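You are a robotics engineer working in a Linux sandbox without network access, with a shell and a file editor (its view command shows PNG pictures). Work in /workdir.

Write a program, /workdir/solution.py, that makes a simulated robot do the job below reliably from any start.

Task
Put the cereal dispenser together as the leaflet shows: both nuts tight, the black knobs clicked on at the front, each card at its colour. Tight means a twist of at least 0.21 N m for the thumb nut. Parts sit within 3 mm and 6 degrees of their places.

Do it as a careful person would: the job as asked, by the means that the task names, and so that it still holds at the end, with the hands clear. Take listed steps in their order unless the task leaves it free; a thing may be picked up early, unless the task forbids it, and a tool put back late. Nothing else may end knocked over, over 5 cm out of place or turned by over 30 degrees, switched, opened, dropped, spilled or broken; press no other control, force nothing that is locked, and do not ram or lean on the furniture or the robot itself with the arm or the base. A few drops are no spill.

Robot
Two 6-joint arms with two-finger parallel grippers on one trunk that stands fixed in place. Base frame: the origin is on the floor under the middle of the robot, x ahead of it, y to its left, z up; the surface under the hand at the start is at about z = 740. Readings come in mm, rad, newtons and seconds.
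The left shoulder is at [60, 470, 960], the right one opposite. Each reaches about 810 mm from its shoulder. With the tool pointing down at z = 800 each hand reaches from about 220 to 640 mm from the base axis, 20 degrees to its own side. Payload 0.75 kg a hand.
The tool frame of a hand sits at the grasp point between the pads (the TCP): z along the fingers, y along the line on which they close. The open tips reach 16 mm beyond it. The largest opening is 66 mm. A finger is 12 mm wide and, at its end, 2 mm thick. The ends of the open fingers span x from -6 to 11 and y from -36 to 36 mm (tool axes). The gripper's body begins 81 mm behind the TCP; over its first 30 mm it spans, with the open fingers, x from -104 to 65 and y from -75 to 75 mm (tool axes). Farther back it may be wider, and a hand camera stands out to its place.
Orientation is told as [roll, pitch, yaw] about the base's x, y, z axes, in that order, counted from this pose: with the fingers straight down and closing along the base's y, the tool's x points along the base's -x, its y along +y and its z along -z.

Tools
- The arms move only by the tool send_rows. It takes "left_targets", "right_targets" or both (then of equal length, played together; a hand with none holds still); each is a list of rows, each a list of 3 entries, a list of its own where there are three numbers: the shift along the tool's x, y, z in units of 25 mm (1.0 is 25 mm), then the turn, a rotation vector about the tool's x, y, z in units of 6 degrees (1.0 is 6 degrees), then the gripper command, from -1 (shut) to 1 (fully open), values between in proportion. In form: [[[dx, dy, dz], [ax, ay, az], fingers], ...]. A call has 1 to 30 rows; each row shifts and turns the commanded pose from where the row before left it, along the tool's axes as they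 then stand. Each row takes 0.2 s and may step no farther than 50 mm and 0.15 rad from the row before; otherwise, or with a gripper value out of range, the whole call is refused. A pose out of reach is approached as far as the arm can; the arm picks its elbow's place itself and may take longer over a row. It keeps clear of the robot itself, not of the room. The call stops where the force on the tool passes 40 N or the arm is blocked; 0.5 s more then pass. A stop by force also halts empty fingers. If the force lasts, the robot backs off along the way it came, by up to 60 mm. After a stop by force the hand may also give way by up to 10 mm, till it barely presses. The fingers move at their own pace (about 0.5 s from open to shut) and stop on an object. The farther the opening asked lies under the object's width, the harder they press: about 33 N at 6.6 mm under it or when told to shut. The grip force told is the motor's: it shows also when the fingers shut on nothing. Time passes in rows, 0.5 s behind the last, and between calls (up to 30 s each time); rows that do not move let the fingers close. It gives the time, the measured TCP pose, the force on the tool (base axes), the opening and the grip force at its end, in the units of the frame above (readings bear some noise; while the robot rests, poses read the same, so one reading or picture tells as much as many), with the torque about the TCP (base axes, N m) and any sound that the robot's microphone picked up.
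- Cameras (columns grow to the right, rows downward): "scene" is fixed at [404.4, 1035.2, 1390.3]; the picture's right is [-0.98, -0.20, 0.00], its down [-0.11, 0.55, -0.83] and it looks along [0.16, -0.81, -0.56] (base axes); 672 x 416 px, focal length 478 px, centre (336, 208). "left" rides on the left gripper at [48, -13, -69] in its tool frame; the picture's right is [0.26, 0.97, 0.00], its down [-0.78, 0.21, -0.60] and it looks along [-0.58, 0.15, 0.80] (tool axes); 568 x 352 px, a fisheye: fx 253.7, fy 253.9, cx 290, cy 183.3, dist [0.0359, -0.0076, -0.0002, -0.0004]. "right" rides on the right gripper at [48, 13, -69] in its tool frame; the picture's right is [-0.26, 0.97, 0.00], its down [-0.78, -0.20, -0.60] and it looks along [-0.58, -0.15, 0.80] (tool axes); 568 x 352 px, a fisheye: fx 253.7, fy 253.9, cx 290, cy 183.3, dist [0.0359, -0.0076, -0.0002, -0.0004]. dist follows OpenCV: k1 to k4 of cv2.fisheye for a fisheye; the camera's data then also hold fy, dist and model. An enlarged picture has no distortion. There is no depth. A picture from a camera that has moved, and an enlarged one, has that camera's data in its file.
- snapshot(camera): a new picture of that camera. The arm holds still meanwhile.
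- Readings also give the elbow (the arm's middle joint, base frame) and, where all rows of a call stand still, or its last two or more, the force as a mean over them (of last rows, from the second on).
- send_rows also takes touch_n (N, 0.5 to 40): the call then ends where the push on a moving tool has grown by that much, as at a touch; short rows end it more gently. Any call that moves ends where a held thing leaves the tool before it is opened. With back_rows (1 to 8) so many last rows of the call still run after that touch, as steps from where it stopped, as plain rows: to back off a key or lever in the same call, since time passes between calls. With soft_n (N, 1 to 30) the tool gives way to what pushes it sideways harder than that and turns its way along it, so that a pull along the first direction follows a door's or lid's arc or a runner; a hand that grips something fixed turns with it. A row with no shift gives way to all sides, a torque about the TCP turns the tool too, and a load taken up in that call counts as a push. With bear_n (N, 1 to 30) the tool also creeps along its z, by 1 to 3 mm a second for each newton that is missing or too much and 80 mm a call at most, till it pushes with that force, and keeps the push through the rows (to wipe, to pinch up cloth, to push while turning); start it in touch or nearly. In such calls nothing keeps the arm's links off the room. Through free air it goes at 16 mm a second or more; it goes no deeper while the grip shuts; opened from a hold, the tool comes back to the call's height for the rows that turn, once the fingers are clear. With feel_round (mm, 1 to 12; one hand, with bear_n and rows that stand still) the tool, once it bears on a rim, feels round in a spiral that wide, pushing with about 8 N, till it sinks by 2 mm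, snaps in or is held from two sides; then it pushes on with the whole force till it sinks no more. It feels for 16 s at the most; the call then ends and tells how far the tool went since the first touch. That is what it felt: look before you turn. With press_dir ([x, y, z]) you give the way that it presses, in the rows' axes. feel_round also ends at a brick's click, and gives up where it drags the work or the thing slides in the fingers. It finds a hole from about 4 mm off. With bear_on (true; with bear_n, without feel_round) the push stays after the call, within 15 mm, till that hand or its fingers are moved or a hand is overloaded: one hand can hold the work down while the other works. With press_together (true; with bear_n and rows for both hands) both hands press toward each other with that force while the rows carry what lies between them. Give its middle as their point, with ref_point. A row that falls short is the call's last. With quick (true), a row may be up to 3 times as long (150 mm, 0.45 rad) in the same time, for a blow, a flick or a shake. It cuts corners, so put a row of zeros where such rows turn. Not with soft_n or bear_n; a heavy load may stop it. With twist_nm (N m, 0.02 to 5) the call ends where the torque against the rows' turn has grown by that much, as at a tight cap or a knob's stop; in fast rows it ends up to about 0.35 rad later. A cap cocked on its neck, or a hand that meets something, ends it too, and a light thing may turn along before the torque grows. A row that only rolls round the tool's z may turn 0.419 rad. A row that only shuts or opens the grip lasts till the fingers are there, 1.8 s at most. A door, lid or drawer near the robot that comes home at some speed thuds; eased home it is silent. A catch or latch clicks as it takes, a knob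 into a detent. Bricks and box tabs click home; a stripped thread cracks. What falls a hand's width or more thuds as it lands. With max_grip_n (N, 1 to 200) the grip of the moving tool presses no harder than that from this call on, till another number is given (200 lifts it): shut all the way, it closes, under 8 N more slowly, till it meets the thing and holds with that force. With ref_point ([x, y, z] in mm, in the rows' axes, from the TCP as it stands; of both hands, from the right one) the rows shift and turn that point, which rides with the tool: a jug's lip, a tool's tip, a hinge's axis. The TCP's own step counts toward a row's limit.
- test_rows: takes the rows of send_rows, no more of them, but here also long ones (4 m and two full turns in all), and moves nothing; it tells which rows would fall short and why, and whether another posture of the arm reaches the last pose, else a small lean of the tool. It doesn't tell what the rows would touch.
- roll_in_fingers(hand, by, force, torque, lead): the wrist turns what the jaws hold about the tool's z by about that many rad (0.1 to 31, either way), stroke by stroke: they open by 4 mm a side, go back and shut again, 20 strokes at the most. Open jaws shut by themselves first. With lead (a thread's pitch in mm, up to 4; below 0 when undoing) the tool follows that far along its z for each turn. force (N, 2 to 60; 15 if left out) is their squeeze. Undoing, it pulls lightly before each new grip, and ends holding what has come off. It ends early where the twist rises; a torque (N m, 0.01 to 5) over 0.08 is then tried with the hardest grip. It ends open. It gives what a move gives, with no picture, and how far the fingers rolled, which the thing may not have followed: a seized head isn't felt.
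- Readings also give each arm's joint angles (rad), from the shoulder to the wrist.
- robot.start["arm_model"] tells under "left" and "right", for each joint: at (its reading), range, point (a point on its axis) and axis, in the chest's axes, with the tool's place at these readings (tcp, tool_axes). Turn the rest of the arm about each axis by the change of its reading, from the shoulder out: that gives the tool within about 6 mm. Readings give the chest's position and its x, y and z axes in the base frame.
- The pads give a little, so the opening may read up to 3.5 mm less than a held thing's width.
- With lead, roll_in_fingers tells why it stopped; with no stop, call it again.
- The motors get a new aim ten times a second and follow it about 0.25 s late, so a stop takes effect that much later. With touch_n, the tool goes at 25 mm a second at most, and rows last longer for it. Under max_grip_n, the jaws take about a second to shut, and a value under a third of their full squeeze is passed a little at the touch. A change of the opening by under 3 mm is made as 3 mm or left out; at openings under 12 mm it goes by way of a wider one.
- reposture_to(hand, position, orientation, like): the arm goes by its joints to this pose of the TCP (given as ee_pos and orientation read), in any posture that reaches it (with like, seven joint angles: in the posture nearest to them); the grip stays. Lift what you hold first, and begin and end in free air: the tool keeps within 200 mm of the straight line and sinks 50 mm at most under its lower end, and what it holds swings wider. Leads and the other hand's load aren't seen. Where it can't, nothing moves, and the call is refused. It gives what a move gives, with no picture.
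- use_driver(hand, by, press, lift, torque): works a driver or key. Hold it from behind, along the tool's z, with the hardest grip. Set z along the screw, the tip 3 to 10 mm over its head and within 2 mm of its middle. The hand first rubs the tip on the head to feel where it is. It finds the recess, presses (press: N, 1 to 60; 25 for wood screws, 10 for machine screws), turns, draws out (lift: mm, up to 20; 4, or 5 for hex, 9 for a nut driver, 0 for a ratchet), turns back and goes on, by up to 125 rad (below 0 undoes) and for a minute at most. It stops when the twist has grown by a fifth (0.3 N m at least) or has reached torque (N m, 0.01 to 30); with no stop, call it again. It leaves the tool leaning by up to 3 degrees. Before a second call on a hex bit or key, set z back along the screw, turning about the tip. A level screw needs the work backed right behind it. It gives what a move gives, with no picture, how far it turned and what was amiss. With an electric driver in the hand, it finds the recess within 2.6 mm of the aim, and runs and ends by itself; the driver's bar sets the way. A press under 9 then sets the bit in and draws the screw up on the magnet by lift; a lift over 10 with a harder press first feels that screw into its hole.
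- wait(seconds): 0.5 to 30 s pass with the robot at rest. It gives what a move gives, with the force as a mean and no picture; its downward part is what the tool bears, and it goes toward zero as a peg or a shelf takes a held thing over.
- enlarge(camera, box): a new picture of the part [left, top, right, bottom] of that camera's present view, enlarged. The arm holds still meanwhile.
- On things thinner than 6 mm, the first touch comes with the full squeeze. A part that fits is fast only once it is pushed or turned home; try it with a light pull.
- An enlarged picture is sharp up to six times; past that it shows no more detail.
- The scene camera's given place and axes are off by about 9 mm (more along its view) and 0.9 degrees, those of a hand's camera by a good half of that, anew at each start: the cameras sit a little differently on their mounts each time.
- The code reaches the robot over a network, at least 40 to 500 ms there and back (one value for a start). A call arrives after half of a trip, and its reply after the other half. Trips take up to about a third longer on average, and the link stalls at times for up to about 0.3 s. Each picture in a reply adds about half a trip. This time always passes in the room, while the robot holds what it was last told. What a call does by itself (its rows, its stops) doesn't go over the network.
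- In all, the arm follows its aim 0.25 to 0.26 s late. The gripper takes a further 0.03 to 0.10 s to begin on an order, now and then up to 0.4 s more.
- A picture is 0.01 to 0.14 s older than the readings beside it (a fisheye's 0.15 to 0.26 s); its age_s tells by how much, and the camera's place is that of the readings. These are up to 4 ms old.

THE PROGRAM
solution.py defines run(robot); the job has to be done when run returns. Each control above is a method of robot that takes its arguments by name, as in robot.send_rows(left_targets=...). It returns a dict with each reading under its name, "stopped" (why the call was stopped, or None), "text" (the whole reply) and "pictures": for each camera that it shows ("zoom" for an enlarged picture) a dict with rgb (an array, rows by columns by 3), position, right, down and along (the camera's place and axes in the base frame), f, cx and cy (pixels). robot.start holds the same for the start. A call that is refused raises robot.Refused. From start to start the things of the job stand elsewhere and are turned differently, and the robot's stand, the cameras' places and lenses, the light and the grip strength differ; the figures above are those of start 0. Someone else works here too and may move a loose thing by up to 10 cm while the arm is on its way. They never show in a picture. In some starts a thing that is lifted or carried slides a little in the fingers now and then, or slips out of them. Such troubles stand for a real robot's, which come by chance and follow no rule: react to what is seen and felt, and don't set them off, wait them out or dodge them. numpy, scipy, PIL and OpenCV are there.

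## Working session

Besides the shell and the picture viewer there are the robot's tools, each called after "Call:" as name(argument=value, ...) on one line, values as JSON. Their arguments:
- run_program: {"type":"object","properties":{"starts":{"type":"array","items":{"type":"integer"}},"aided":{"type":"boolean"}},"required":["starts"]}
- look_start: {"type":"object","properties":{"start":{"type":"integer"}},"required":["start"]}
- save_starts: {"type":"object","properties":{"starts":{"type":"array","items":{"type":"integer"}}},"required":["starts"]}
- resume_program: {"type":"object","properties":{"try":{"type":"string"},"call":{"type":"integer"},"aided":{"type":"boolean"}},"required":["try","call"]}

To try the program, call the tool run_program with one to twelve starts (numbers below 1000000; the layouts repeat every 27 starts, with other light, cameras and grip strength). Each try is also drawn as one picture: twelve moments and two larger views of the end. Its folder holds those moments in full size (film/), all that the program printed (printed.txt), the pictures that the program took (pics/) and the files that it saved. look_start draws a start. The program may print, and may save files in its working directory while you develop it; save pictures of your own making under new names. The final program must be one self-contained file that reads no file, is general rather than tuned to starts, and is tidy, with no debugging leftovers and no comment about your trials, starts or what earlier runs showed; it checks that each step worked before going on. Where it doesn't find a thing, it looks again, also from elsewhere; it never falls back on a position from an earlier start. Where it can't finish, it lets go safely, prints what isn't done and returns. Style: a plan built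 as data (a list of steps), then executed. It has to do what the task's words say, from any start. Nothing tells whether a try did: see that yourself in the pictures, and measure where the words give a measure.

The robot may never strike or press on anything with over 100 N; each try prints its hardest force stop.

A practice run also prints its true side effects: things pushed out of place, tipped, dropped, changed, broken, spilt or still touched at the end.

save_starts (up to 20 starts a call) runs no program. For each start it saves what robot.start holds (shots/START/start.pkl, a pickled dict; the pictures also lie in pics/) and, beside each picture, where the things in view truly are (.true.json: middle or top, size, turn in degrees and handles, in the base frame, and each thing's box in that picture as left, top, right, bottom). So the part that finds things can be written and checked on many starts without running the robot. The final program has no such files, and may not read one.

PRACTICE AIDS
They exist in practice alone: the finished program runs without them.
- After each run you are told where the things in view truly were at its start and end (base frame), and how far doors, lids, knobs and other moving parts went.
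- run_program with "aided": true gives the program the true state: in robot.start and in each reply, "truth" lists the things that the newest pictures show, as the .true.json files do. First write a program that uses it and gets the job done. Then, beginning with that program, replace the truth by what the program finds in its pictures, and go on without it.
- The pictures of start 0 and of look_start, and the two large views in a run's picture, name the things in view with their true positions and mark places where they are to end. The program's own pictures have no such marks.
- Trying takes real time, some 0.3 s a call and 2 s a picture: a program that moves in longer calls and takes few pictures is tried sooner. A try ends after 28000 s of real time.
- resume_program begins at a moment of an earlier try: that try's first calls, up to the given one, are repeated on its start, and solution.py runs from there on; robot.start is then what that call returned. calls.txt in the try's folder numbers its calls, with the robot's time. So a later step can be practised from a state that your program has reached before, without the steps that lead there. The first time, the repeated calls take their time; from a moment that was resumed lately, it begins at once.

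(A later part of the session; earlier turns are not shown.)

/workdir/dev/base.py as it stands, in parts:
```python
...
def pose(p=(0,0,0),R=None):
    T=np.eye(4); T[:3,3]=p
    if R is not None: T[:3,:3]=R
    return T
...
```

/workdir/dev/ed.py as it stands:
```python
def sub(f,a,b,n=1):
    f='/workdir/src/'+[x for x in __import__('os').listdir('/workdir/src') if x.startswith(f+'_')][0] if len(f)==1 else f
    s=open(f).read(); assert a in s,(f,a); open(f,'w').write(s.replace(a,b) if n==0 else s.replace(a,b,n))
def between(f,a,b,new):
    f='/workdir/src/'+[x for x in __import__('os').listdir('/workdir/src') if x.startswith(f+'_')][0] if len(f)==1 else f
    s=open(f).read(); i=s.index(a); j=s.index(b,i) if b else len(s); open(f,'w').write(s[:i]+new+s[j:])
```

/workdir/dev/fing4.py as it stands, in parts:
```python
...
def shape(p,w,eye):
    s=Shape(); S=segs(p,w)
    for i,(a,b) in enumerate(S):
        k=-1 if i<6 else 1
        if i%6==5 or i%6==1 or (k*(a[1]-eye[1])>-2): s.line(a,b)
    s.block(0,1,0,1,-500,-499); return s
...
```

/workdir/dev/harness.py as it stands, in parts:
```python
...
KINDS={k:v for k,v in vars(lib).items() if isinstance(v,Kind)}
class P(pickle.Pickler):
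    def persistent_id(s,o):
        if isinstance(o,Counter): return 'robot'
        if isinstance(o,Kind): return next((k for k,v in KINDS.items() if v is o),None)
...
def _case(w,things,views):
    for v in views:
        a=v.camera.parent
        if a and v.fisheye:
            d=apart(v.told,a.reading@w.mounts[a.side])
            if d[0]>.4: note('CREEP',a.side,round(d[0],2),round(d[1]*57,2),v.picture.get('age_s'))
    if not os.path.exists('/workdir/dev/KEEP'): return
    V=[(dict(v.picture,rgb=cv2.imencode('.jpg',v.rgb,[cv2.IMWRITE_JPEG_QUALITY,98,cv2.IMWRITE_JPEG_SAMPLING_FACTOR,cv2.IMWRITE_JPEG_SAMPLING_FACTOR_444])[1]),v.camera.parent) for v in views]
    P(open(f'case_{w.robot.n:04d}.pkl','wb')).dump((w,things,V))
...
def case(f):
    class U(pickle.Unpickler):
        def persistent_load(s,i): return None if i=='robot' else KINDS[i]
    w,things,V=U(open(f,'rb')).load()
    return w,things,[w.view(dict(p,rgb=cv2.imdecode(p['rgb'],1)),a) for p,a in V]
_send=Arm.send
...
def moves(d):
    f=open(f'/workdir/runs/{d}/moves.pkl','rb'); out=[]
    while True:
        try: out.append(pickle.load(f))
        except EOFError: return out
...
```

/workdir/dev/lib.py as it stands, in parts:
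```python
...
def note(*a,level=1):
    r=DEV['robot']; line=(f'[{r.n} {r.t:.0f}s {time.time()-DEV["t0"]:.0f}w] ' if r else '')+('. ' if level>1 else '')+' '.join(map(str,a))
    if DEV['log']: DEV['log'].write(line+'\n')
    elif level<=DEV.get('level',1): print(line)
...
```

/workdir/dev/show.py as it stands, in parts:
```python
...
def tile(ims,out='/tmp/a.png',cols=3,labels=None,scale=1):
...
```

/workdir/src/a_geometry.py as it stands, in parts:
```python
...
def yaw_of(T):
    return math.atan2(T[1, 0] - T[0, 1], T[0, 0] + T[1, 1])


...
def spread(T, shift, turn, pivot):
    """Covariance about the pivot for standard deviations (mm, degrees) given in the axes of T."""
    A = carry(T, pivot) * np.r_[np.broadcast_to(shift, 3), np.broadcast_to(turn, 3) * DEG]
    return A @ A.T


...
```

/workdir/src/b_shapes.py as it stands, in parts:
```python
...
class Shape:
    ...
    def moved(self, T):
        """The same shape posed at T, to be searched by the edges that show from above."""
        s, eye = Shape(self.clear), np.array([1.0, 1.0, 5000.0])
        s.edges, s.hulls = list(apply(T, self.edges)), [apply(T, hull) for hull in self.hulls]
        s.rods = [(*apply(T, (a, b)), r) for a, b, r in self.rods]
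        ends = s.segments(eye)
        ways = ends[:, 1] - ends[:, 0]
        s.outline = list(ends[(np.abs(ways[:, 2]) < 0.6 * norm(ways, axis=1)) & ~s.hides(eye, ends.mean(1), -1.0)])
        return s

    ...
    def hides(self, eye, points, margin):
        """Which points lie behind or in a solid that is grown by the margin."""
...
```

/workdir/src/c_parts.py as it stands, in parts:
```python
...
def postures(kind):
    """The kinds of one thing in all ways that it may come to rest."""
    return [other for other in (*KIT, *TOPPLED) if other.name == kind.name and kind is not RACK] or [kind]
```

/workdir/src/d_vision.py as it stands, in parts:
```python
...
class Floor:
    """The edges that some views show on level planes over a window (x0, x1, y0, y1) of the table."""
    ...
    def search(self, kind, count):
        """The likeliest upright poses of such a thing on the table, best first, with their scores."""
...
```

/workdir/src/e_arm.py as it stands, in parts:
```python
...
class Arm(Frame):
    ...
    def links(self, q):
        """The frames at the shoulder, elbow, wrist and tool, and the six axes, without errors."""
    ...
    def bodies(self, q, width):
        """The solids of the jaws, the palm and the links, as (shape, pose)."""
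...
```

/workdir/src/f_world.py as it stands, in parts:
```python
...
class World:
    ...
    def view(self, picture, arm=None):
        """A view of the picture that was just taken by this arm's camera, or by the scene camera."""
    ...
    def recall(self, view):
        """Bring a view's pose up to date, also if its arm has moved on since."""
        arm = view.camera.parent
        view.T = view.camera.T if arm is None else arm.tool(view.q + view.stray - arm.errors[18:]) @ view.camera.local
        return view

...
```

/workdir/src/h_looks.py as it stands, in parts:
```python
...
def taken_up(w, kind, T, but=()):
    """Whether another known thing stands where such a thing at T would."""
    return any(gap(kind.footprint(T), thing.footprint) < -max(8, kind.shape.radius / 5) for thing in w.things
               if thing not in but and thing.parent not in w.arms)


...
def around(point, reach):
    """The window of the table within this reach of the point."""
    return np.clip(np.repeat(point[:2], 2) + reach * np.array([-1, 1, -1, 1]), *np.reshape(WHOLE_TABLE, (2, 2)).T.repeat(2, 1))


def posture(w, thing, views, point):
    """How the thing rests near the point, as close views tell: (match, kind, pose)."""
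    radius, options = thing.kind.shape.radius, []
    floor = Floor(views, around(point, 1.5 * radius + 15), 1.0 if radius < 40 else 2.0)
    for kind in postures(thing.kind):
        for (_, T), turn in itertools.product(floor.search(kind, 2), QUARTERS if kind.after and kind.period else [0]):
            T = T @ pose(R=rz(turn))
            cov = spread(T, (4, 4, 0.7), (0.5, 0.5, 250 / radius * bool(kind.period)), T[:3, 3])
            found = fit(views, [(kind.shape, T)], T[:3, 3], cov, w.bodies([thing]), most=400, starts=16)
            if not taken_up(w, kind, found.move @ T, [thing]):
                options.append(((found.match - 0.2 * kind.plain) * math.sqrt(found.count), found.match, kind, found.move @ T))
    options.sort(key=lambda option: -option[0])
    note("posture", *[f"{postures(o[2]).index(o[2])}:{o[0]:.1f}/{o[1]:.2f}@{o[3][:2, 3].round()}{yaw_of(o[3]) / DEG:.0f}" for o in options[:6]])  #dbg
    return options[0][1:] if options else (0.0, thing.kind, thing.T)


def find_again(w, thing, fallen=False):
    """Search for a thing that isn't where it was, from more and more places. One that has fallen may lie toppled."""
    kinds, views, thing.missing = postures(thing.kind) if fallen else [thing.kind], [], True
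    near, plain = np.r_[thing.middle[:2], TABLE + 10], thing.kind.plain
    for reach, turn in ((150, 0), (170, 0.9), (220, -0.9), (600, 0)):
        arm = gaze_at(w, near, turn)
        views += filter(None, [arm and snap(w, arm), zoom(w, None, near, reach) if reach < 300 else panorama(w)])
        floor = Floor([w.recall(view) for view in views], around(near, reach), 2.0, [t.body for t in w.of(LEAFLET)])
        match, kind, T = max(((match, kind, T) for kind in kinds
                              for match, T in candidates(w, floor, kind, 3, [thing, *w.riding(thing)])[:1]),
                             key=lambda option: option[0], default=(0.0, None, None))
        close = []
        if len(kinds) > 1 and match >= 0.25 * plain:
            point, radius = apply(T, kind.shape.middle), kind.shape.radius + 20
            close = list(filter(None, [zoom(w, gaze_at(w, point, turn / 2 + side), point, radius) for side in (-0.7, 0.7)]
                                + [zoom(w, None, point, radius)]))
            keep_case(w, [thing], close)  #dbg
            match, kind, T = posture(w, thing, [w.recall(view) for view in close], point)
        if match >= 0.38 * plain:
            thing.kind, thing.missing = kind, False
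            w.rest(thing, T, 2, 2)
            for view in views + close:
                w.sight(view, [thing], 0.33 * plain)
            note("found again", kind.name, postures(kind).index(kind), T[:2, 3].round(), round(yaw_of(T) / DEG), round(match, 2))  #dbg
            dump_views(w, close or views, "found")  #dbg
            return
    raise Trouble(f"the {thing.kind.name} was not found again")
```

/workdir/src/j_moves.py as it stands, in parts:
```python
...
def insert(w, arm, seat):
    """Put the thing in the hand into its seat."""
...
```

```bash
cd /workdir && grep -h "DROP\|TROUBLE\|Error\|AFTER\|posture\|turn up\|found again" runs/042_*/log.txt | cut -c1-210; tail -5 runs/042_*/printed.txt
```

```text
[62 128s 99w] DROP nut (0, [740.0, 755.0], array([-18.,   2.]), [355.0, 482.0, 747.0], 112.0)
[73 152s 119w] posture 0:3.3/0.33@[362. 482.]-0 2:0.9/0.23@[362. 482.]0 1:-1.8/0.13@[353. 480.]104 1:-2.0/0.12@[362. 474.]-177 1:-2.3/0.11@[356. 483.]-87 0:-2.5/0.10@[358. 473.]-0
[81 168s 133w] posture 0:2.9/0.32@[362. 481.]0 2:0.6/0.22@[362. 482.]0 1:-1.9/0.12@[359. 471.]165 0:-1.9/0.12@[358. 471.]-0 1:-2.1/0.12@[355. 476.]131 1:-2.2/0.11@[355. 481.]-63
[89 186s 148w] posture 0:3.3/0.34@[362. 482.]0 2:0.7/0.22@[362. 482.]0 1:-1.7/0.13@[357. 475.]145 1:-2.0/0.12@[363. 475.]9 1:-2.1/0.12@[364. 485.]-39 1:-2.4/0.10@[357. 488.]46
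[104 204s 168w] posture 0:2.9/0.32@[362. 482.]-0 2:1.0/0.24@[362. 482.]0 1:-1.7/0.13@[353. 480.]102 1:-2.3/0.10@[356. 482.]-80 1:-2.6/0.09@[359. 485.]-167 0:-2.6/0.09@[360. 471.]-0
[104 204s 168w] TROUBLE the nut was not found again
[114 223s 184w] posture 0:3.9/0.36@[362. 482.]0 2:0.8/0.23@[362. 482.]0 1:-1.5/0.14@[353. 480.]106 1:-2.2/0.11@[356. 481.]-85 0:-2.3/0.11@[357. 473.]-0 1:-2.6/0.09@[363. 477.]10
[122 238s 198w] posture 0:3.1/0.33@[362. 481.]0 2:0.7/0.22@[362. 482.]0 1:-2.0/0.12@[359. 488.]25 1:-2.1/0.12@[354. 479.]102 1:-2.1/0.11@[357. 478.]-82 1:-2.2/0.11@[358. 472.]-172
[130 256s 213w] posture 0:3.6/0.35@[362. 482.]-0 2:0.3/0.21@[362. 482.]0 1:-2.0/0.12@[360. 478.]155 1:-2.3/0.11@[360. 477.]-35 1:-2.4/0.10@[357. 484.]-118 1:-2.5/0.10@[364. 481.]65
[145 275s 232w] posture 0:3.5/0.34@[362. 482.]-0 2:0.7/0.23@[362. 483.]0 1:-1.6/0.14@[353. 480.]104 1:-2.2/0.11@[356. 483.]-84 1:-2.4/0.10@[358. 489.]11 0:-2.5/0.10@[358. 472.]-0
[145 275s 232w] TROUBLE the nut was not found again
[155 293s 251w] posture 0:2.6/0.31@[362. 482.]0 2:0.8/0.23@[362. 482.]0 1:-1.7/0.13@[353. 480.]103 1:-2.1/0.11@[359. 490.]14 1:-2.4/0.10@[359. 474.]-171 1:-2.4/0.10@[356. 482.]-82
[163 309s 265w] posture 0:2.9/0.32@[362. 481.]0 2:0.8/0.23@[362. 482.]0 1:-1.9/0.12@[355. 476.]130 1:-2.2/0.11@[363. 474.]-148 1:-2.2/0.11@[358. 477.]14 0:-2.3/0.10@[358. 471.]0
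[171 327s 280w] posture 0:3.3/0.34@[362. 482.]0 2:0.7/0.22@[362. 482.]0 1:-2.0/0.12@[360. 478.]153 1:-2.2/0.11@[360. 477.]-34 1:-2.2/0.11@[355. 484.]71 1:-2.4/0.10@[357. 484.]-119
[186 345s 300w] posture 0:3.0/0.33@[362. 482.]0 2:1.0/0.23@[362. 482.]0 1:-1.7/0.13@[353. 480.]102 1:-2.3/0.10@[356. 483.]-88 1:-2.5/0.10@[360. 474.]-173 0:-2.6/0.09@[360. 471.]-0
[186 345s 300w] TROUBLE the nut was not found again
[188 345s 303w] AFTER nut (0, [740.0, 755.0], array([-13.,   6.]), [355.0, 482.0, 747.0], 112.0)
[203 377s 330w] DROP nut (82, [809.0, 852.0], array([-5.,  3.]), [263.0, -78.0, 830.0], -168.0)
[213 397s 346w] posture 2:1.8/0.26@[230. -80.]0 0:0.4/0.22@[229. -80.]0 1:-1.1/0.15@[228. -88.]180 1:-1.5/0.14@[213. -90.]-68 1:-1.7/0.13@[228. -87.]4 1:-1.8/0.13@[214. -93.]113
[221 413s 360w] posture 0:2.1/0.29@[231. -81.]0 2:1.5/0.25@[231. -79.]0 1:-1.0/0.16@[231. -88.]-178 1:-1.1/0.16@[218. -89.]-90 1:-1.3/0.15@[218. -84.]-90 1:-1.6/0.14@[213. -83.]91
[228 431s 374w] posture 2:2.0/0.28@[231. -80.]-0 1:1.3/0.26@[219. -80.]-90 1:1.3/0.26@[219. -98.]-90 1:1.0/0.25@[219. -80.]89 0:0.9/0.24@[228. -80.]0 1:0.1/0.20@[219. -95.]90
[243 449s 393w] posture 2:1.9/0.27@[231. -80.]0 0:1.4/0.26@[230. -80.]0 1:-1.0/0.16@[228. -88.]-180 1:-1.2/0.15@[212. -90.]-68 1:-1.3/0.15@[213. -91.]112 1:-1.6/0.14@[217. -88.]-91
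[243 449s 393w] TROUBLE the nut was not found again
[253 467s 408w] posture 2:2.1/0.28@[231. -80.]0 0:1.8/0.27@[230. -80.]0 1:-1.1/0.16@[228. -88.]179 1:-1.2/0.15@[212. -90.]113 1:-1.4/0.15@[213. -91.]-68 1:-1.7/0.13@[228. -87.]-3
[261 482s 421w] posture 0:2.0/0.28@[230. -81.]0 2:1.7/0.26@[231. -80.]0 1:-0.8/0.17@[217. -85.]-90 1:-1.6/0.13@[231. -86.]2 1:-1.8/0.13@[231. -89.]-157 1:-2.0/0.12@[217. -84.]94
[268 500s 435w] posture 1:1.2/0.26@[ 219. -102.]-91 2:1.2/0.25@[232. -80.]0 1:0.9/0.24@[219. -79.]89 1:0.3/0.21@[209. -79.]-90 0:0.0/0.20@[231. -82.]0 1:-0.2/0.19@[ 219. -105.]88
[283 519s 454w] posture 2:1.8/0.26@[231. -80.]0 0:1.1/0.24@[230. -80.]0 1:-1.1/0.15@[229. -88.]-180 1:-1.5/0.14@[213. -90.]114 1:-1.7/0.13@[212. -88.]-68 1:-1.8/0.12@[229. -87.]-4
[283 519s 454w] TROUBLE the nut was not found again
[293 537s 469w] posture 2:2.4/0.29@[231. -80.]0 0:1.6/0.27@[230. -81.]0 1:-1.2/0.15@[229. -88.]-179 1:-1.5/0.14@[212. -89.]112 1:-1.9/0.12@[212. -88.]-68 1:-1.9/0.12@[226. -86.]-24
[301 552s 482w] posture 2:1.7/0.26@[231. -80.]0 0:1.3/0.25@[231. -81.]-0 1:-1.1/0.15@[228. -85.]-30 1:-1.4/0.14@[206. -84.]-75 1:-1.4/0.14@[228. -87.]162 1:-1.5/0.14@[213. -90.]91
[308 570s 496w] posture 2:1.7/0.27@[231. -80.]-0 1:1.1/0.25@[ 219. -101.]-91 0:0.8/0.24@[229. -80.]0 1:-0.2/0.19@[ 219. -102.]89 1:-1.3/0.14@[ 225. -101.]176 1:-1.5/0.13@[224. -86.]130
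[323 589s 515w] posture 2:2.0/0.27@[231. -80.]-0 0:0.9/0.24@[230. -81.]0 1:-1.1/0.15@[228. -88.]180 1:-1.2/0.15@[213. -91.]112 1:-1.3/0.15@[212. -90.]-68 1:-2.0/0.11@[229. -86.]-10
[323 589s 515w] TROUBLE the nut was not found again
[325 589s 517w] AFTER nut (82, [809.0, 852.0], array([-6., -5.]), [263.0, -78.0, 830.0], -168.0)
[343 626s 552w] DROP knob (0, [740.0, 762.0], array([-23., 608.]), [397.0, 397.0, 751.0], 73.0)
[354 652s 571w] posture 1:7.3/0.49@[ 472. -156.]1 1:6.1/0.49@[ 473. -155.]-179 1:6.0/0.48@[ 473. -155.]-179 1:3.0/0.32@[ 478. -155.]2 1:2.9/0.32@[ 467. -155.]-93 2:0.9/0.24@[ 473. -155.]0
[354 652s 572w] found again knob 1 [ 472. -156.] 1 0.49
[354 652s 572w] turn up knob 1 1 3.2 right 50 [ 432. -224.] True
[386 713s 626w] posture 0:7.7/0.47@[ 433. -223.]-0 2:4.6/0.37@[ 433. -223.]-0 1:0.4/0.21@[ 433. -218.]3 1:-0.1/0.20@[ 428. -224.]-89 1:-0.1/0.20@[ 428. -224.]91 1:-0.6/0.18@[ 433. -219.]-177
[386 713s 626w] found again knob 0 [ 433. -223.] 0 0.47
[388 713s 629w] AFTER knob (0, [740.0, 762.0], array([-35., 621.]), [397.0, 397.0, 751.0], 73.0)
[404 746s 657w] DROP knob (0, [740.0, 762.0], array([  1., -14.]), [397.0, 397.0, 751.0], 73.0)
[415 771s 676w] posture 2:-1.0/0.16@[362. 483.]-0 0:-1.5/0.15@[358. 478.]0 1:-2.5/0.11@[359. 485.]-99 1:-2.9/0.10@[359. 485.]74 1:-3.0/0.09@[360. 480.]-178 1:-3.0/0.09@[359. 486.]-7
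[423 787s 689w] posture 1:6.8/0.45@[247. 393.]93 1:5.5/0.40@[249. 394.]-86 1:0.9/0.23@[247. 393.]-2 1:0.2/0.21@[250. 394.]172 0:-0.7/0.18@[248. 395.]-0 2:-0.8/0.17@[248. 395.]0
[423 787s 689w] found again knob 1 [247. 393.] 93 0.45
[423 787s 690w] turn up knob 4 1 3.4 left -40 [420. 436.] True
[454 845s 742w] posture 0:8.1/0.49@[418. 433.]0 2:4.9/0.39@[418. 433.]-0 2:0.5/0.23@[360. 484.]0 1:-0.9/0.17@[421. 438.]-41 1:-1.1/0.16@[420. 437.]150 1:-1.1/0.16@[414. 436.]55
[454 845s 742w] found again knob 0 [418. 433.] 0 0.49
[456 845s 744w] AFTER knob (0, [740.0, 762.0], array([-21., -36.]), [397.0, 397.0, 751.0], 73.0)
[472 877s 769w] DROP chute (0, [740.0, 824.0], array([134., 121.]), [461.0, -115.0, 782.0], -94.0)
[483 899s 787w] posture 1:11.2/0.64@[ 309. -195.]-171 2:8.7/0.57@[ 309. -195.]-171 2:5.1/0.41@[ 305. -172.]9 2:3.6/0.34@[ 320. -181.]-81 1:2.4/0.29@[ 299. -197.]-171 2:0.5/0.22@[ 306. -174.]-171
[483 899s 787w] found again chute 1 [ 309. -195.] -171 0.64
[483 899s 788w] turn up chute 25 13 2.0 right 30 [ 300. -224.] True
[491 921s 804w] found again chute 1 [ 260. -259.] -171 0.6
[491 921s 805w] TROUBLE the chute has been moved
[493 925s 807w] turn up chute 10 3 2.4 right 30 [ 288. -260.] True
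[522 982s 858w] posture 0:12.5/0.67@[ 289. -260.]0 0:1.6/0.26@[ 290. -277.]0 2:0.4/0.22@[ 287. -277.]-180 2:-0.0/0.20@[ 277. -259.]90 1:-0.2/0.19@[ 300. -246.]1 2:-0.7/0.17@[ 289. -267.]90
[522 982s 858w] found again chute 0 [ 289. -260.] 0 0.67
[524 982s 861w] AFTER chute (0, [740.0, 824.0], array([171., 144.]), [461.0, -115.0, 782.0], -94.0)
[539 1008s 884w] DROP chute (0, [740.0, 824.0], array([11.,  9.]), [491.0, 362.0, 782.0], 146.0)
[549 1027s 901w] posture 1:11.6/0.61@[356. 356.]-103 2:9.1/0.53@[356. 356.]-103 1:5.3/0.40@[333. 362.]77 2:2.8/0.30@[359. 368.]-103 2:2.6/0.29@[346. 372.]-13 2:0.3/0.21@[355. 356.]77
[549 1027s 901w] found again chute 1 [356. 356.] -103 0.61
[549 1027s 902w] turn up chute 5 0 2.1 left 0 [372. 544.] False
[577 1074s 946w] posture 1:8.9/0.53@[372. 543.]-135 2:6.3/0.44@[372. 543.]-135 1:4.4/0.36@[354. 560.]45 2:2.7/0.29@[373. 560.]-45 2:0.6/0.22@[377. 549.]-135 1:0.5/0.22@[354. 560.]-135
[577 1074s 946w] found again chute 1 [372. 543.] -135 0.53
[577 1074s 946w] turn up chute 19 8 1.5 left 30 [372. 556.] True
[609 1138s 1002w] posture 0:11.5/0.61@[375. 553.]134 2:-0.6/0.18@[377. 555.]135 2:-0.9/0.17@[377. 557.]44 2:-0.9/0.17@[394. 535.]-134 1:-1.3/0.15@[377. 518.]-136 2:-1.6/0.14@[378. 552.]-134
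[609 1138s 1002w] found again chute 0 [375. 553.] 134 0.61
[611 1138s 1005w] AFTER chute (0, [740.0, 824.0], array([ 116., -191.]), [491.0, 362.0, 782.0], 146.0)
[639 1187s 1042w] posture 0:8.5/0.38@[616. 209.]7 0:1.1/0.16@[619. 181.]7
[639 1187s 1042w] found again hopper 0 [616. 209.] 7 0.38
[641 1187s 1045w] AFTER hopper (0, [740.0, 838.0], array([ 22., -94.]), [637.0, 115.0, 789.0], 12.0)
[659 1220s 1072w] DROP hopper (0, [740.0, 838.0], array([50.,  9.]), [564.0, -120.0, 789.0], -81.0)
[680 1251s 1102w] TROUBLE the hopper was not found again
[704 1293s 1138w] posture 1:3.0/0.24@[ 637. -596.]180 1:-0.1/0.13@[ 755. -466.]-0 1:-1.9/0.06@[ 636. -602.]84 1:-2.3/0.04@[ 637. -598.]-0 0:-2.7/0.05@[ 748. -423.]-0 1:-2.9/0.02@[ 636. -596.]-92
[704 1293s 1138w] TROUBLE the hopper was not found again
[724 1320s 1165w] TROUBLE the hopper was not found again
[726 1320s 1168w] AFTER hopper (0, [740.0, 838.0], array([ 41., -29.]), [564.0, -120.0, 789.0], -81.0)
```

```bash
cd /workdir && grep "candidates hopper" runs/042_*/log.txt | tail -24 | cut -c1-150; python3 - <<'E'
import sys; sys.path.insert(0,'dev')
from harness import *
ims=[]
for n in (73,213,704):
    w,things,V=case(f'runs/042_start61/case_{n:04d}.pkl'); ims+=[cv2.resize(v.rgb,(400,400*v.height//v.width)) for v in V]
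fs=sorted(glob.glob('runs/042_start61/pics/*right.png'))[-5:-2]
ims+=[cv2.imread(f)[...,::-1] for f in fs]
tile(ims,'/tmp/a.png',3)
E
```

```text
[665 1234s 1081w] . candidates hopper 0.09/0.10@[479. -79.] 0.08/0.08@[ 501. -159.]
[665 1234s 1081w] . candidates hopper 0.20/0.10@[477. -80.]
[668 1239s 1086w] . candidates hopper 0.13/0.14@[ 471. -181.]
[668 1239s 1086w] . candidates hopper
[670 1246s 1091w] . candidates hopper 0.12/0.12@[ 469. -180.]
[670 1246s 1091w] . candidates hopper
[680 1251s 1100w] . candidates hopper
[680 1251s 1102w] . candidates hopper 0.38/0.15@[ 717. -466.] 0.38/0.12@[ 684. -458.] 0.38/0.11@[ 754. -466.]
[684 1259s 1106w] . candidates hopper 0.10/0.08@[481. -78.] 0.08/0.08@[ 501. -159.]
[684 1259s 1106w] . candidates hopper 0.21/0.10@[477. -79.]
[687 1264s 1111w] . candidates hopper 0.14/0.14@[ 471. -181.]
[687 1264s 1111w] . candidates hopper
[689 1271s 1116w] . candidates hopper 0.12/0.12@[ 469. -180.]
[689 1271s 1116w] . candidates hopper
[699 1276s 1125w] . candidates hopper
[699 1276s 1127w] . candidates hopper 0.38/0.17@[ 715. -466.] 0.38/0.13@[ 681. -458.] 0.38/0.12@[ 750. -466.]
[709 1303s 1145w] . candidates hopper 0.09/0.10@[479. -79.]
[709 1303s 1145w] . candidates hopper 0.21/0.10@[476. -79.]
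[712 1308s 1149w] . candidates hopper 0.13/0.14@[ 471. -182.]
[712 1308s 1149w] . candidates hopper
[714 1315s 1154w] . candidates hopper 0.12/0.10@[ 471. -180.]
[714 1315s 1155w] . candidates hopper
[724 1320s 1164w] . candidates hopper
[724 1320s 1165w] . candidates hopper 0.38/0.13@[ 682. -458.] 0.38/0.13@[ 766. -466.] 0.38/0.13@[ 726. -466.]
```

View /tmp/a.png

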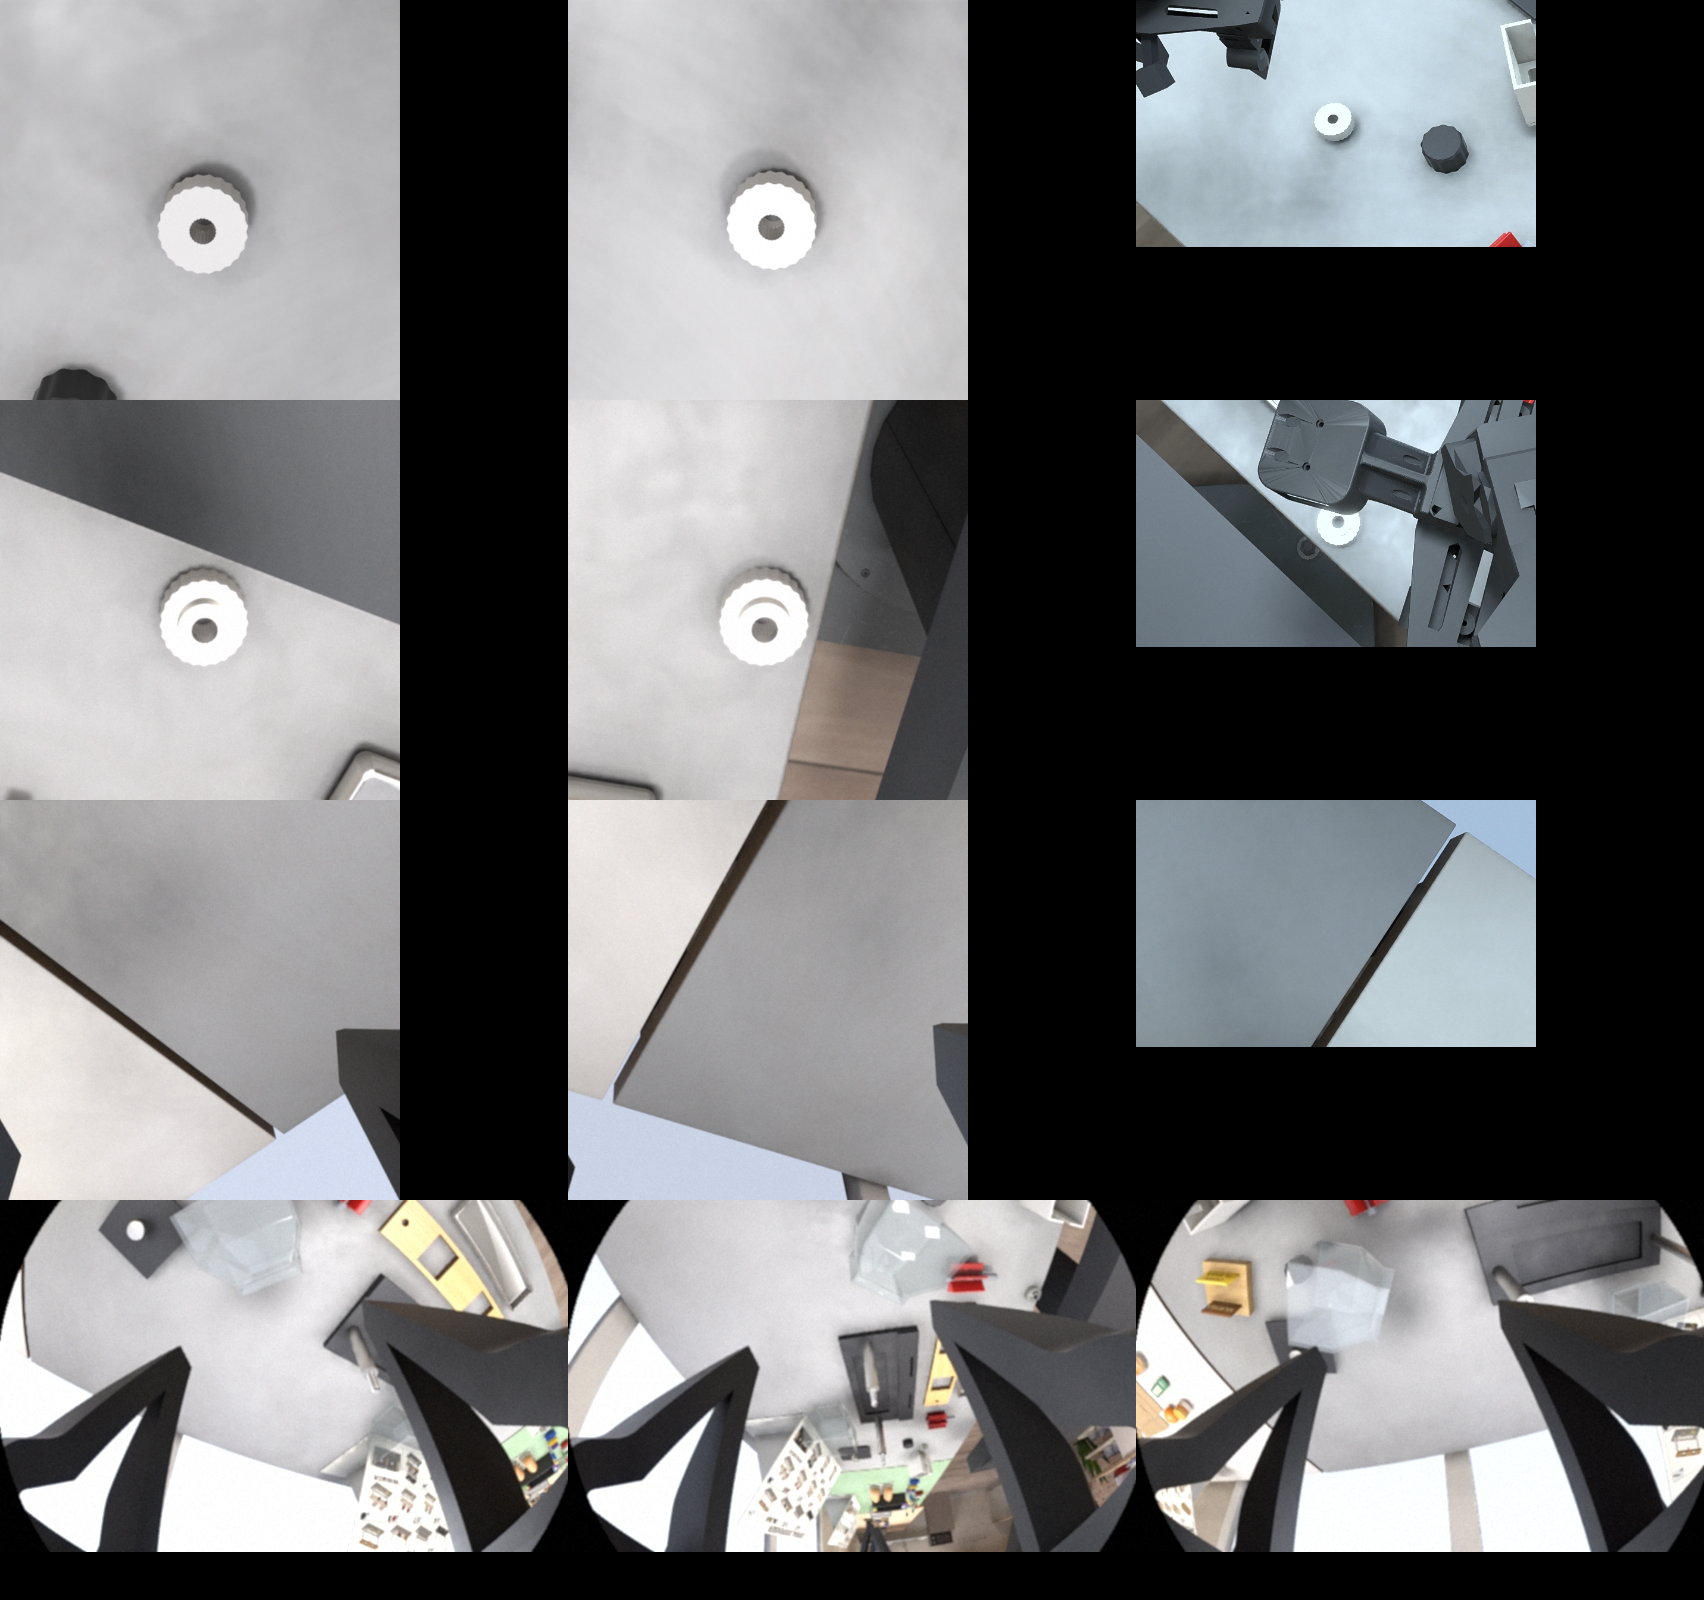

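```bash
cd /workdir && python3 - <<'E'
import sys; sys.path.insert(0,'dev')
from ed import *
sub('b',"""        s.outline = list(ends[(np.abs(ways[:, 2]) < 0.6 * norm(ways, axis=1)) & ~s.hides(eye, ends.mean(1), -1.0)])
""","""        level = np.abs(ways[:, 2]) < 0.6 * norm(ways, axis=1)
        s.outline = list(ends[level & (s.clear | ~s.hides(eye, ends.mean(1), -1.0))])
""")
between('h','def posture(w','def find_again(','''def posture(w, thing, views, point):
    """How the thing rests near the point, as close views tell: (match, kind, pose)."""
    radius, others, options = thing.kind.shape.radius, w.bodies([thing]), []
    floor = Floor(views, around(point, 1.5 * radius + 15), 1.5 if radius < 40 else 2.0)

    def fitted(kind, T, views, slack):
        cov = spread(T, (slack, slack, 1), (0.5, 0.5, 60 * slack / radius * bool(kind.period)), T[:3, 3])
        return fit(views, [(kind.shape, T)], T[:3, 3], cov, others, most=300, starts=16)

    for kind in postures(thing.kind):
        poses = [T @ pose(R=rz(turn)) for _, T in floor.search(kind, 2) for turn in (QUARTERS if kind.period else [0])]
        rough = sorted(((found := fitted(kind, T, views, 4)).match, k, found.move @ T) for k, T in enumerate(poses))
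        for _, _, T in rough[-3:]:
            if not taken_up(w, kind, T, [thing]):
                matches, counts = np.array([((found := fitted(kind, T, [view], 2)).match, found.count) for view in views]).T
                match = matches @ counts / (10 + counts.sum())
                options.append(((match - 0.2 * kind.plain) * math.sqrt(counts.sum()), match, kind, T))
    options.sort(key=lambda option: -option[0])
    note("posture", *[f"{postures(o[2]).index(o[2])}:{o[0]:.1f}/{o[1]:.2f}@{o[3][:2, 3].round()}{yaw_of(o[3]) / DEG:.0f}" for o in options[:6]])  #dbg
    return options[0][1:] if options else (0.0, thing.kind, thing.T)


''')
E
cat > dev/post.py <<'E'
import sys; sys.path.insert(0,'/workdir/dev')
from harness import *
for d in sys.argv[1:]:
  d=glob.glob(f'/workdir/runs/{d}*')[0]; last=None
  for l in open(d+'/log.txt'):
    m=re.match(r'\[(\d+) .*\] posture (\d):.*?@\[ *(\S+)\. +(\S+)\.\]',l)
    if m:
        w,things,V=case(f'{d}/case_{int(m[1]):04d}.pkl'); print(m[1],things[0].kind.name,end=' '); t0=time.time()
        posture(w,things[0],V,np.array([float(m[3]),float(m[4]),750]))
E
python3 - <<'E'
import sys; sys.path.insert(0,'/workdir/dev')
from ed import *
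sub('/workdir/dev/harness.py',"[1]),v.camera.parent) for v in views]","[1],extra=(v.q,v.stray,v.blinds)),v.camera.parent) for v in views]")
sub('/workdir/dev/harness.py',"    return w,things,[w.view(dict(p,rgb=cv2.imdecode(p['rgb'],1)),a) for p,a in V]","""    views=[w.view(dict(p,rgb=cv2.imdecode(p['rgb'],1)),a) for p,a in V]
    for v,(p,a) in zip(views,V):
        if 'extra' in p: v.q,v.stray,v.blinds=p['extra']
        elif a:
            ms=[m for m in moves(f.split('/')[-2]) if m['side']==a.side and m['n']<=int(f[-8:-4])][-4:]
            v.q=min(ms,key=lambda m:norm((a.links(m['q'])[0]@w.mounts[a.side])[:3,3]-v.told[:3,3]))['q']
        w.recall(v)
    return w,things,views""")
sub('/workdir/dev/harness.py',"class P(pickle","KINDS.update({f'TOPPLED{i}':k for i,k in enumerate(TOPPLED)})\nclass P(pickle")
E
python3 dev/post.py 042 2>&1 | cut -c1-170
```

```text
73 nut posture 0:4.8/0.42@[362. 482.]0 2:1.2/0.25@[362. 482.]-0 1:-1.1/0.15@[354. 480.]81 1:-1.2/0.15@[359. 474.]165 1:-1.6/0.13@[354. 482.]-99 0:-3.5/0.04@[335. 462.]0
81 nut posture 0:4.7/0.42@[362. 481.]0 2:1.3/0.25@[362. 482.]0 1:-1.4/0.14@[355. 479.]107 1:-1.6/0.13@[357. 478.]-84 1:-1.7/0.13@[359. 472.]-166 0:-3.3/0.05@[360. 514.]0
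89 nut posture 0:4.6/0.41@[362. 482.]0 2:1.3/0.25@[362. 482.]-0 1:-0.8/0.16@[362. 485.]2 1:-0.9/0.16@[355. 482.]87 1:-1.1/0.15@[355. 484.]-74 0:-3.6/0.03@[367. 510.]-0
104 nut posture 0:4.6/0.41@[362. 482.]-0 2:1.2/0.25@[362. 482.]0 1:-0.7/0.17@[354. 478.]114 1:-1.0/0.16@[357. 478.]-55 1:-1.5/0.14@[360. 486.]23 0:-3.7/0.03@[364. 444.]-0
114 nut posture 0:4.3/0.40@[362. 482.]0 2:1.3/0.25@[362. 482.]0 1:-1.2/0.15@[357. 479.]-59 1:-1.3/0.15@[356. 472.]137 1:-1.4/0.14@[354. 479.]107 0:-3.8/0.03@[364. 447.]0
122 nut posture 0:4.8/0.42@[362. 481.]0 2:1.2/0.25@[362. 482.]0 1:-1.0/0.16@[359. 471.]167 1:-1.5/0.14@[359. 472.]-168 1:-1.5/0.13@[354. 479.]105 0:-3.6/0.03@[332. 461.]0
130 nut posture 0:4.7/0.42@[362. 482.]0 2:1.4/0.25@[362. 482.]0 1:-1.0/0.16@[357. 487.]44 1:-1.1/0.15@[363. 475.]-173 1:-1.6/0.13@[357. 475.]147 0:-3.5/0.04@[377. 457.]-0
145 nut posture 0:4.4/0.40@[362. 482.]-0 2:1.5/0.26@[362. 482.]-0 1:-0.8/0.17@[354. 480.]104 1:-0.9/0.16@[366. 476.]-150 1:-1.1/0.15@[358. 478.]-52 0:-3.5/0.04@[336. 461.
155 nut posture 0:4.5/0.41@[362. 482.]-0 2:1.3/0.25@[362. 482.]0 1:-1.1/0.15@[358. 478.]-53 1:-1.2/0.15@[353. 479.]110 1:-1.4/0.14@[361. 487.]21 0:-3.4/0.04@[345. 504.]-0
163 nut posture 0:4.5/0.41@[362. 481.]-0 2:1.2/0.25@[362. 482.]-0 1:-1.3/0.14@[354. 479.]106 1:-1.4/0.14@[354. 478.]-103 1:-1.6/0.13@[363. 474.]-150 0:-3.7/0.03@[332. 462
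171 nut posture 0:4.8/0.42@[362. 482.]0 2:1.4/0.26@[362. 482.]0 1:-0.7/0.17@[360. 479.]153 1:-1.1/0.15@[363. 475.]-172 1:-1.4/0.14@[357. 489.]45 0:-3.4/0.04@[377. 457.]-0
186 nut posture 0:4.8/0.42@[362. 482.]-0 2:1.3/0.25@[362. 482.]-0 1:-0.8/0.17@[357. 473.]149 1:-0.9/0.16@[358. 478.]-52 1:-1.4/0.14@[353. 479.]113 0:-3.6/0.04@[335. 463.]
213 nut posture 0:3.9/0.38@[230. -80.]0 2:3.8/0.36@[230. -80.]0 1:0.2/0.21@[217. -88.]-91 1:-0.6/0.17@[212. -89.]112 1:-0.9/0.16@[228. -88.]179 0:-2.5/0.09@[ 224. -108.]0
221 nut posture 0:4.5/0.41@[231. -81.]0 2:3.2/0.33@[231. -79.]0 1:0.4/0.22@[218. -80.]-89 1:-0.8/0.17@[231. -88.]-178 1:-1.2/0.15@[231. -86.]3 0:-2.3/0.10@[ 223. -108.]0
228 nut posture 0:4.3/0.43@[228. -80.]0 2:3.7/0.37@[231. -80.]-0 1:1.7/0.28@[219. -95.]-90 1:0.2/0.21@[ 219. -102.]90 1:0.1/0.21@[228. -86.]-7 0:-0.8/0.16@[ 197. -108.]-0
243 nut posture 0:3.9/0.38@[230. -80.]0 2:3.5/0.34@[231. -80.]0 1:-0.5/0.18@[212. -90.]-68 1:-0.5/0.18@[212. -90.]113 1:-0.8/0.17@[228. -88.]179 0:-2.2/0.09@[224. -55.]-0
253 nut posture 0:4.3/0.40@[230. -80.]0 2:3.7/0.35@[231. -80.]0 1:-0.5/0.18@[213. -91.]113 1:-0.6/0.18@[213. -91.]-67 1:-0.7/0.17@[228. -88.]179 0:-2.4/0.09@[ 224. -109.]
261 nut posture 0:4.7/0.41@[230. -81.]0 2:3.5/0.34@[231. -80.]0 1:0.0/0.20@[218. -81.]-89 1:-0.8/0.17@[231. -89.]-177 1:-1.2/0.15@[231. -86.]3 0:-2.3/0.10@[ 223. -109.]0
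268 nut posture 0:2.9/0.36@[231. -82.]0 2:1.9/0.29@[232. -80.]0 1:1.0/0.25@[209. -79.]-90 1:0.9/0.24@[219. -79.]89 1:0.8/0.24@[219. -83.]90 0:-0.7/0.16@[ 198. -106.]-0
283 nut posture 0:4.5/0.41@[230. -80.]0 2:4.3/0.38@[231. -80.]0 1:0.1/0.21@[217. -85.]-90 1:-0.4/0.18@[213. -89.]113 1:-0.8/0.17@[229. -88.]180 0:-2.5/0.09@[ 224. -108.]0
293 nut posture 2:5.0/0.41@[231. -80.]-0 0:4.7/0.42@[230. -81.]0 1:-0.4/0.18@[225. -88.]151 1:-0.8/0.17@[210. -84.]111 1:-1.1/0.15@[227. -86.]-27 0:-2.6/0.09@[ 224. -108.
301 nut posture 0:4.0/0.38@[231. -81.]-0 2:3.4/0.33@[231. -80.]0 1:-0.1/0.20@[218. -82.]-89 1:-0.8/0.17@[231. -88.]-178 1:-0.8/0.17@[217. -79.]90 0:-2.2/0.10@[ 223. -109.
308 nut posture 0:3.1/0.36@[229. -80.]0 2:2.4/0.31@[231. -80.]0 1:1.8/0.29@[ 219. -102.]-91 1:0.1/0.21@[ 219. -102.]89 1:-0.4/0.18@[ 226. -101.]-6 2:-1.3/0.14@[ 197. -110
323 nut posture 0:4.0/0.39@[230. -80.]0 2:3.3/0.34@[231. -80.]0 1:0.2/0.21@[217. -82.]-90 1:-0.5/0.18@[213. -91.]-68 1:-0.5/0.18@[212. -89.]112 0:-2.4/0.10@[ 224. -109.]0
354 knob posture 1:8.2/0.56@[ 472. -156.]1 1:6.3/0.51@[ 473. -155.]-179 1:6.3/0.51@[ 473. -155.]-179 0:1.6/0.27@[ 473. -155.]0 2:1.3/0.26@[ 473. -155.]0
386 knob posture 0:9.0/0.55@[ 433. -223.]-0 2:4.8/0.40@[ 433. -223.]-0 1:1.5/0.26@[ 428. -224.]91 1:1.3/0.25@[ 428. -224.]-98 1:0.8/0.23@[ 432. -227.]-12 2:-3.0/0.07@[ 42
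415 knob posture 0:1.7/0.27@[360. 477.]-0 2:-0.1/0.20@[362. 483.]-0 1:-1.5/0.14@[358. 484.]7 1:-1.5/0.14@[358. 484.]98 1:-1.7/0.13@[359. 483.]-88 2:-3.7/0.04@[335. 501.]0
423 knob posture 1:10.2/0.61@[247. 393.]93 1:6.3/0.45@[249. 394.]-86 1:2.4/0.30@[248. 395.]-178 2:-0.1/0.20@[248. 395.]-0 0:-0.2/0.19@[250. 395.]-0 2:-1.3/0.15@[253. 403.
454 knob posture 0:8.6/0.54@[418. 433.]-0 2:4.9/0.41@[418. 433.]-0 1:0.2/0.21@[422. 439.]-34 1:0.0/0.20@[414. 435.]-112 1:-0.1/0.20@[417. 430.]154 2:-2.3/0.10@[424. 447.]
483 chute posture 1:11.2/0.71@[ 309. -195.]-171 2:8.6/0.63@[ 309. -195.]-171 2:5.5/0.46@[ 305. -172.]9 2:4.3/0.39@[ 320. -181.]-81 1:2.4/0.30@[ 298. -197.]-171 1:0.5/0.22
522 chute posture 0:11.1/0.68@[ 290. -260.]0 0:10.9/0.68@[ 289. -260.]-180 0:8.2/0.56@[ 289. -260.]90 2:2.1/0.30@[ 289. -274.]-179 2:1.3/0.27@[ 278. -259.]90 1:0.8/0.23@[
549 chute posture 1:10.8/0.64@[356. 356.]-103 2:8.5/0.55@[356. 356.]-103 2:8.4/0.55@[351. 357.]-103 1:5.1/0.42@[333. 362.]77 2:2.9/0.33@[346. 372.]-13 1:0.4/0.22@[355. 35
577 chute posture 1:10.7/0.66@[372. 543.]-135 2:7.9/0.55@[372. 543.]-135 1:5.5/0.43@[354. 560.]45 2:3.6/0.35@[373. 560.]-45 2:1.5/0.27@[377. 549.]-135 1:1.2/0.25@[354. 56
609 chute posture 0:12.3/0.70@[375. 553.]134 0:12.2/0.70@[375. 553.]-46 0:9.3/0.58@[375. 553.]-136 2:0.7/0.23@[377. 555.]135 2:0.1/0.21@[377. 557.]44 1:-0.0/0.20@[385. 54
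639 hopper posture 0:8.9/0.43@[616. 209.]-83 0:8.8/0.43@[616. 209.]7 0:8.7/0.43@[616. 209.]-173
704 hopper posture 1:0.8/0.16@[ 748. -559.]-0 1:0.4/0.14@[ 625. -493.]180 0:-1.3/0.08@[ 751. -554.]-91 0:-1.4/0.08@[ 751. -554.]-0 0:-1.6/0.08@[ 695. -554.]90 1:-2.8/0.03
```

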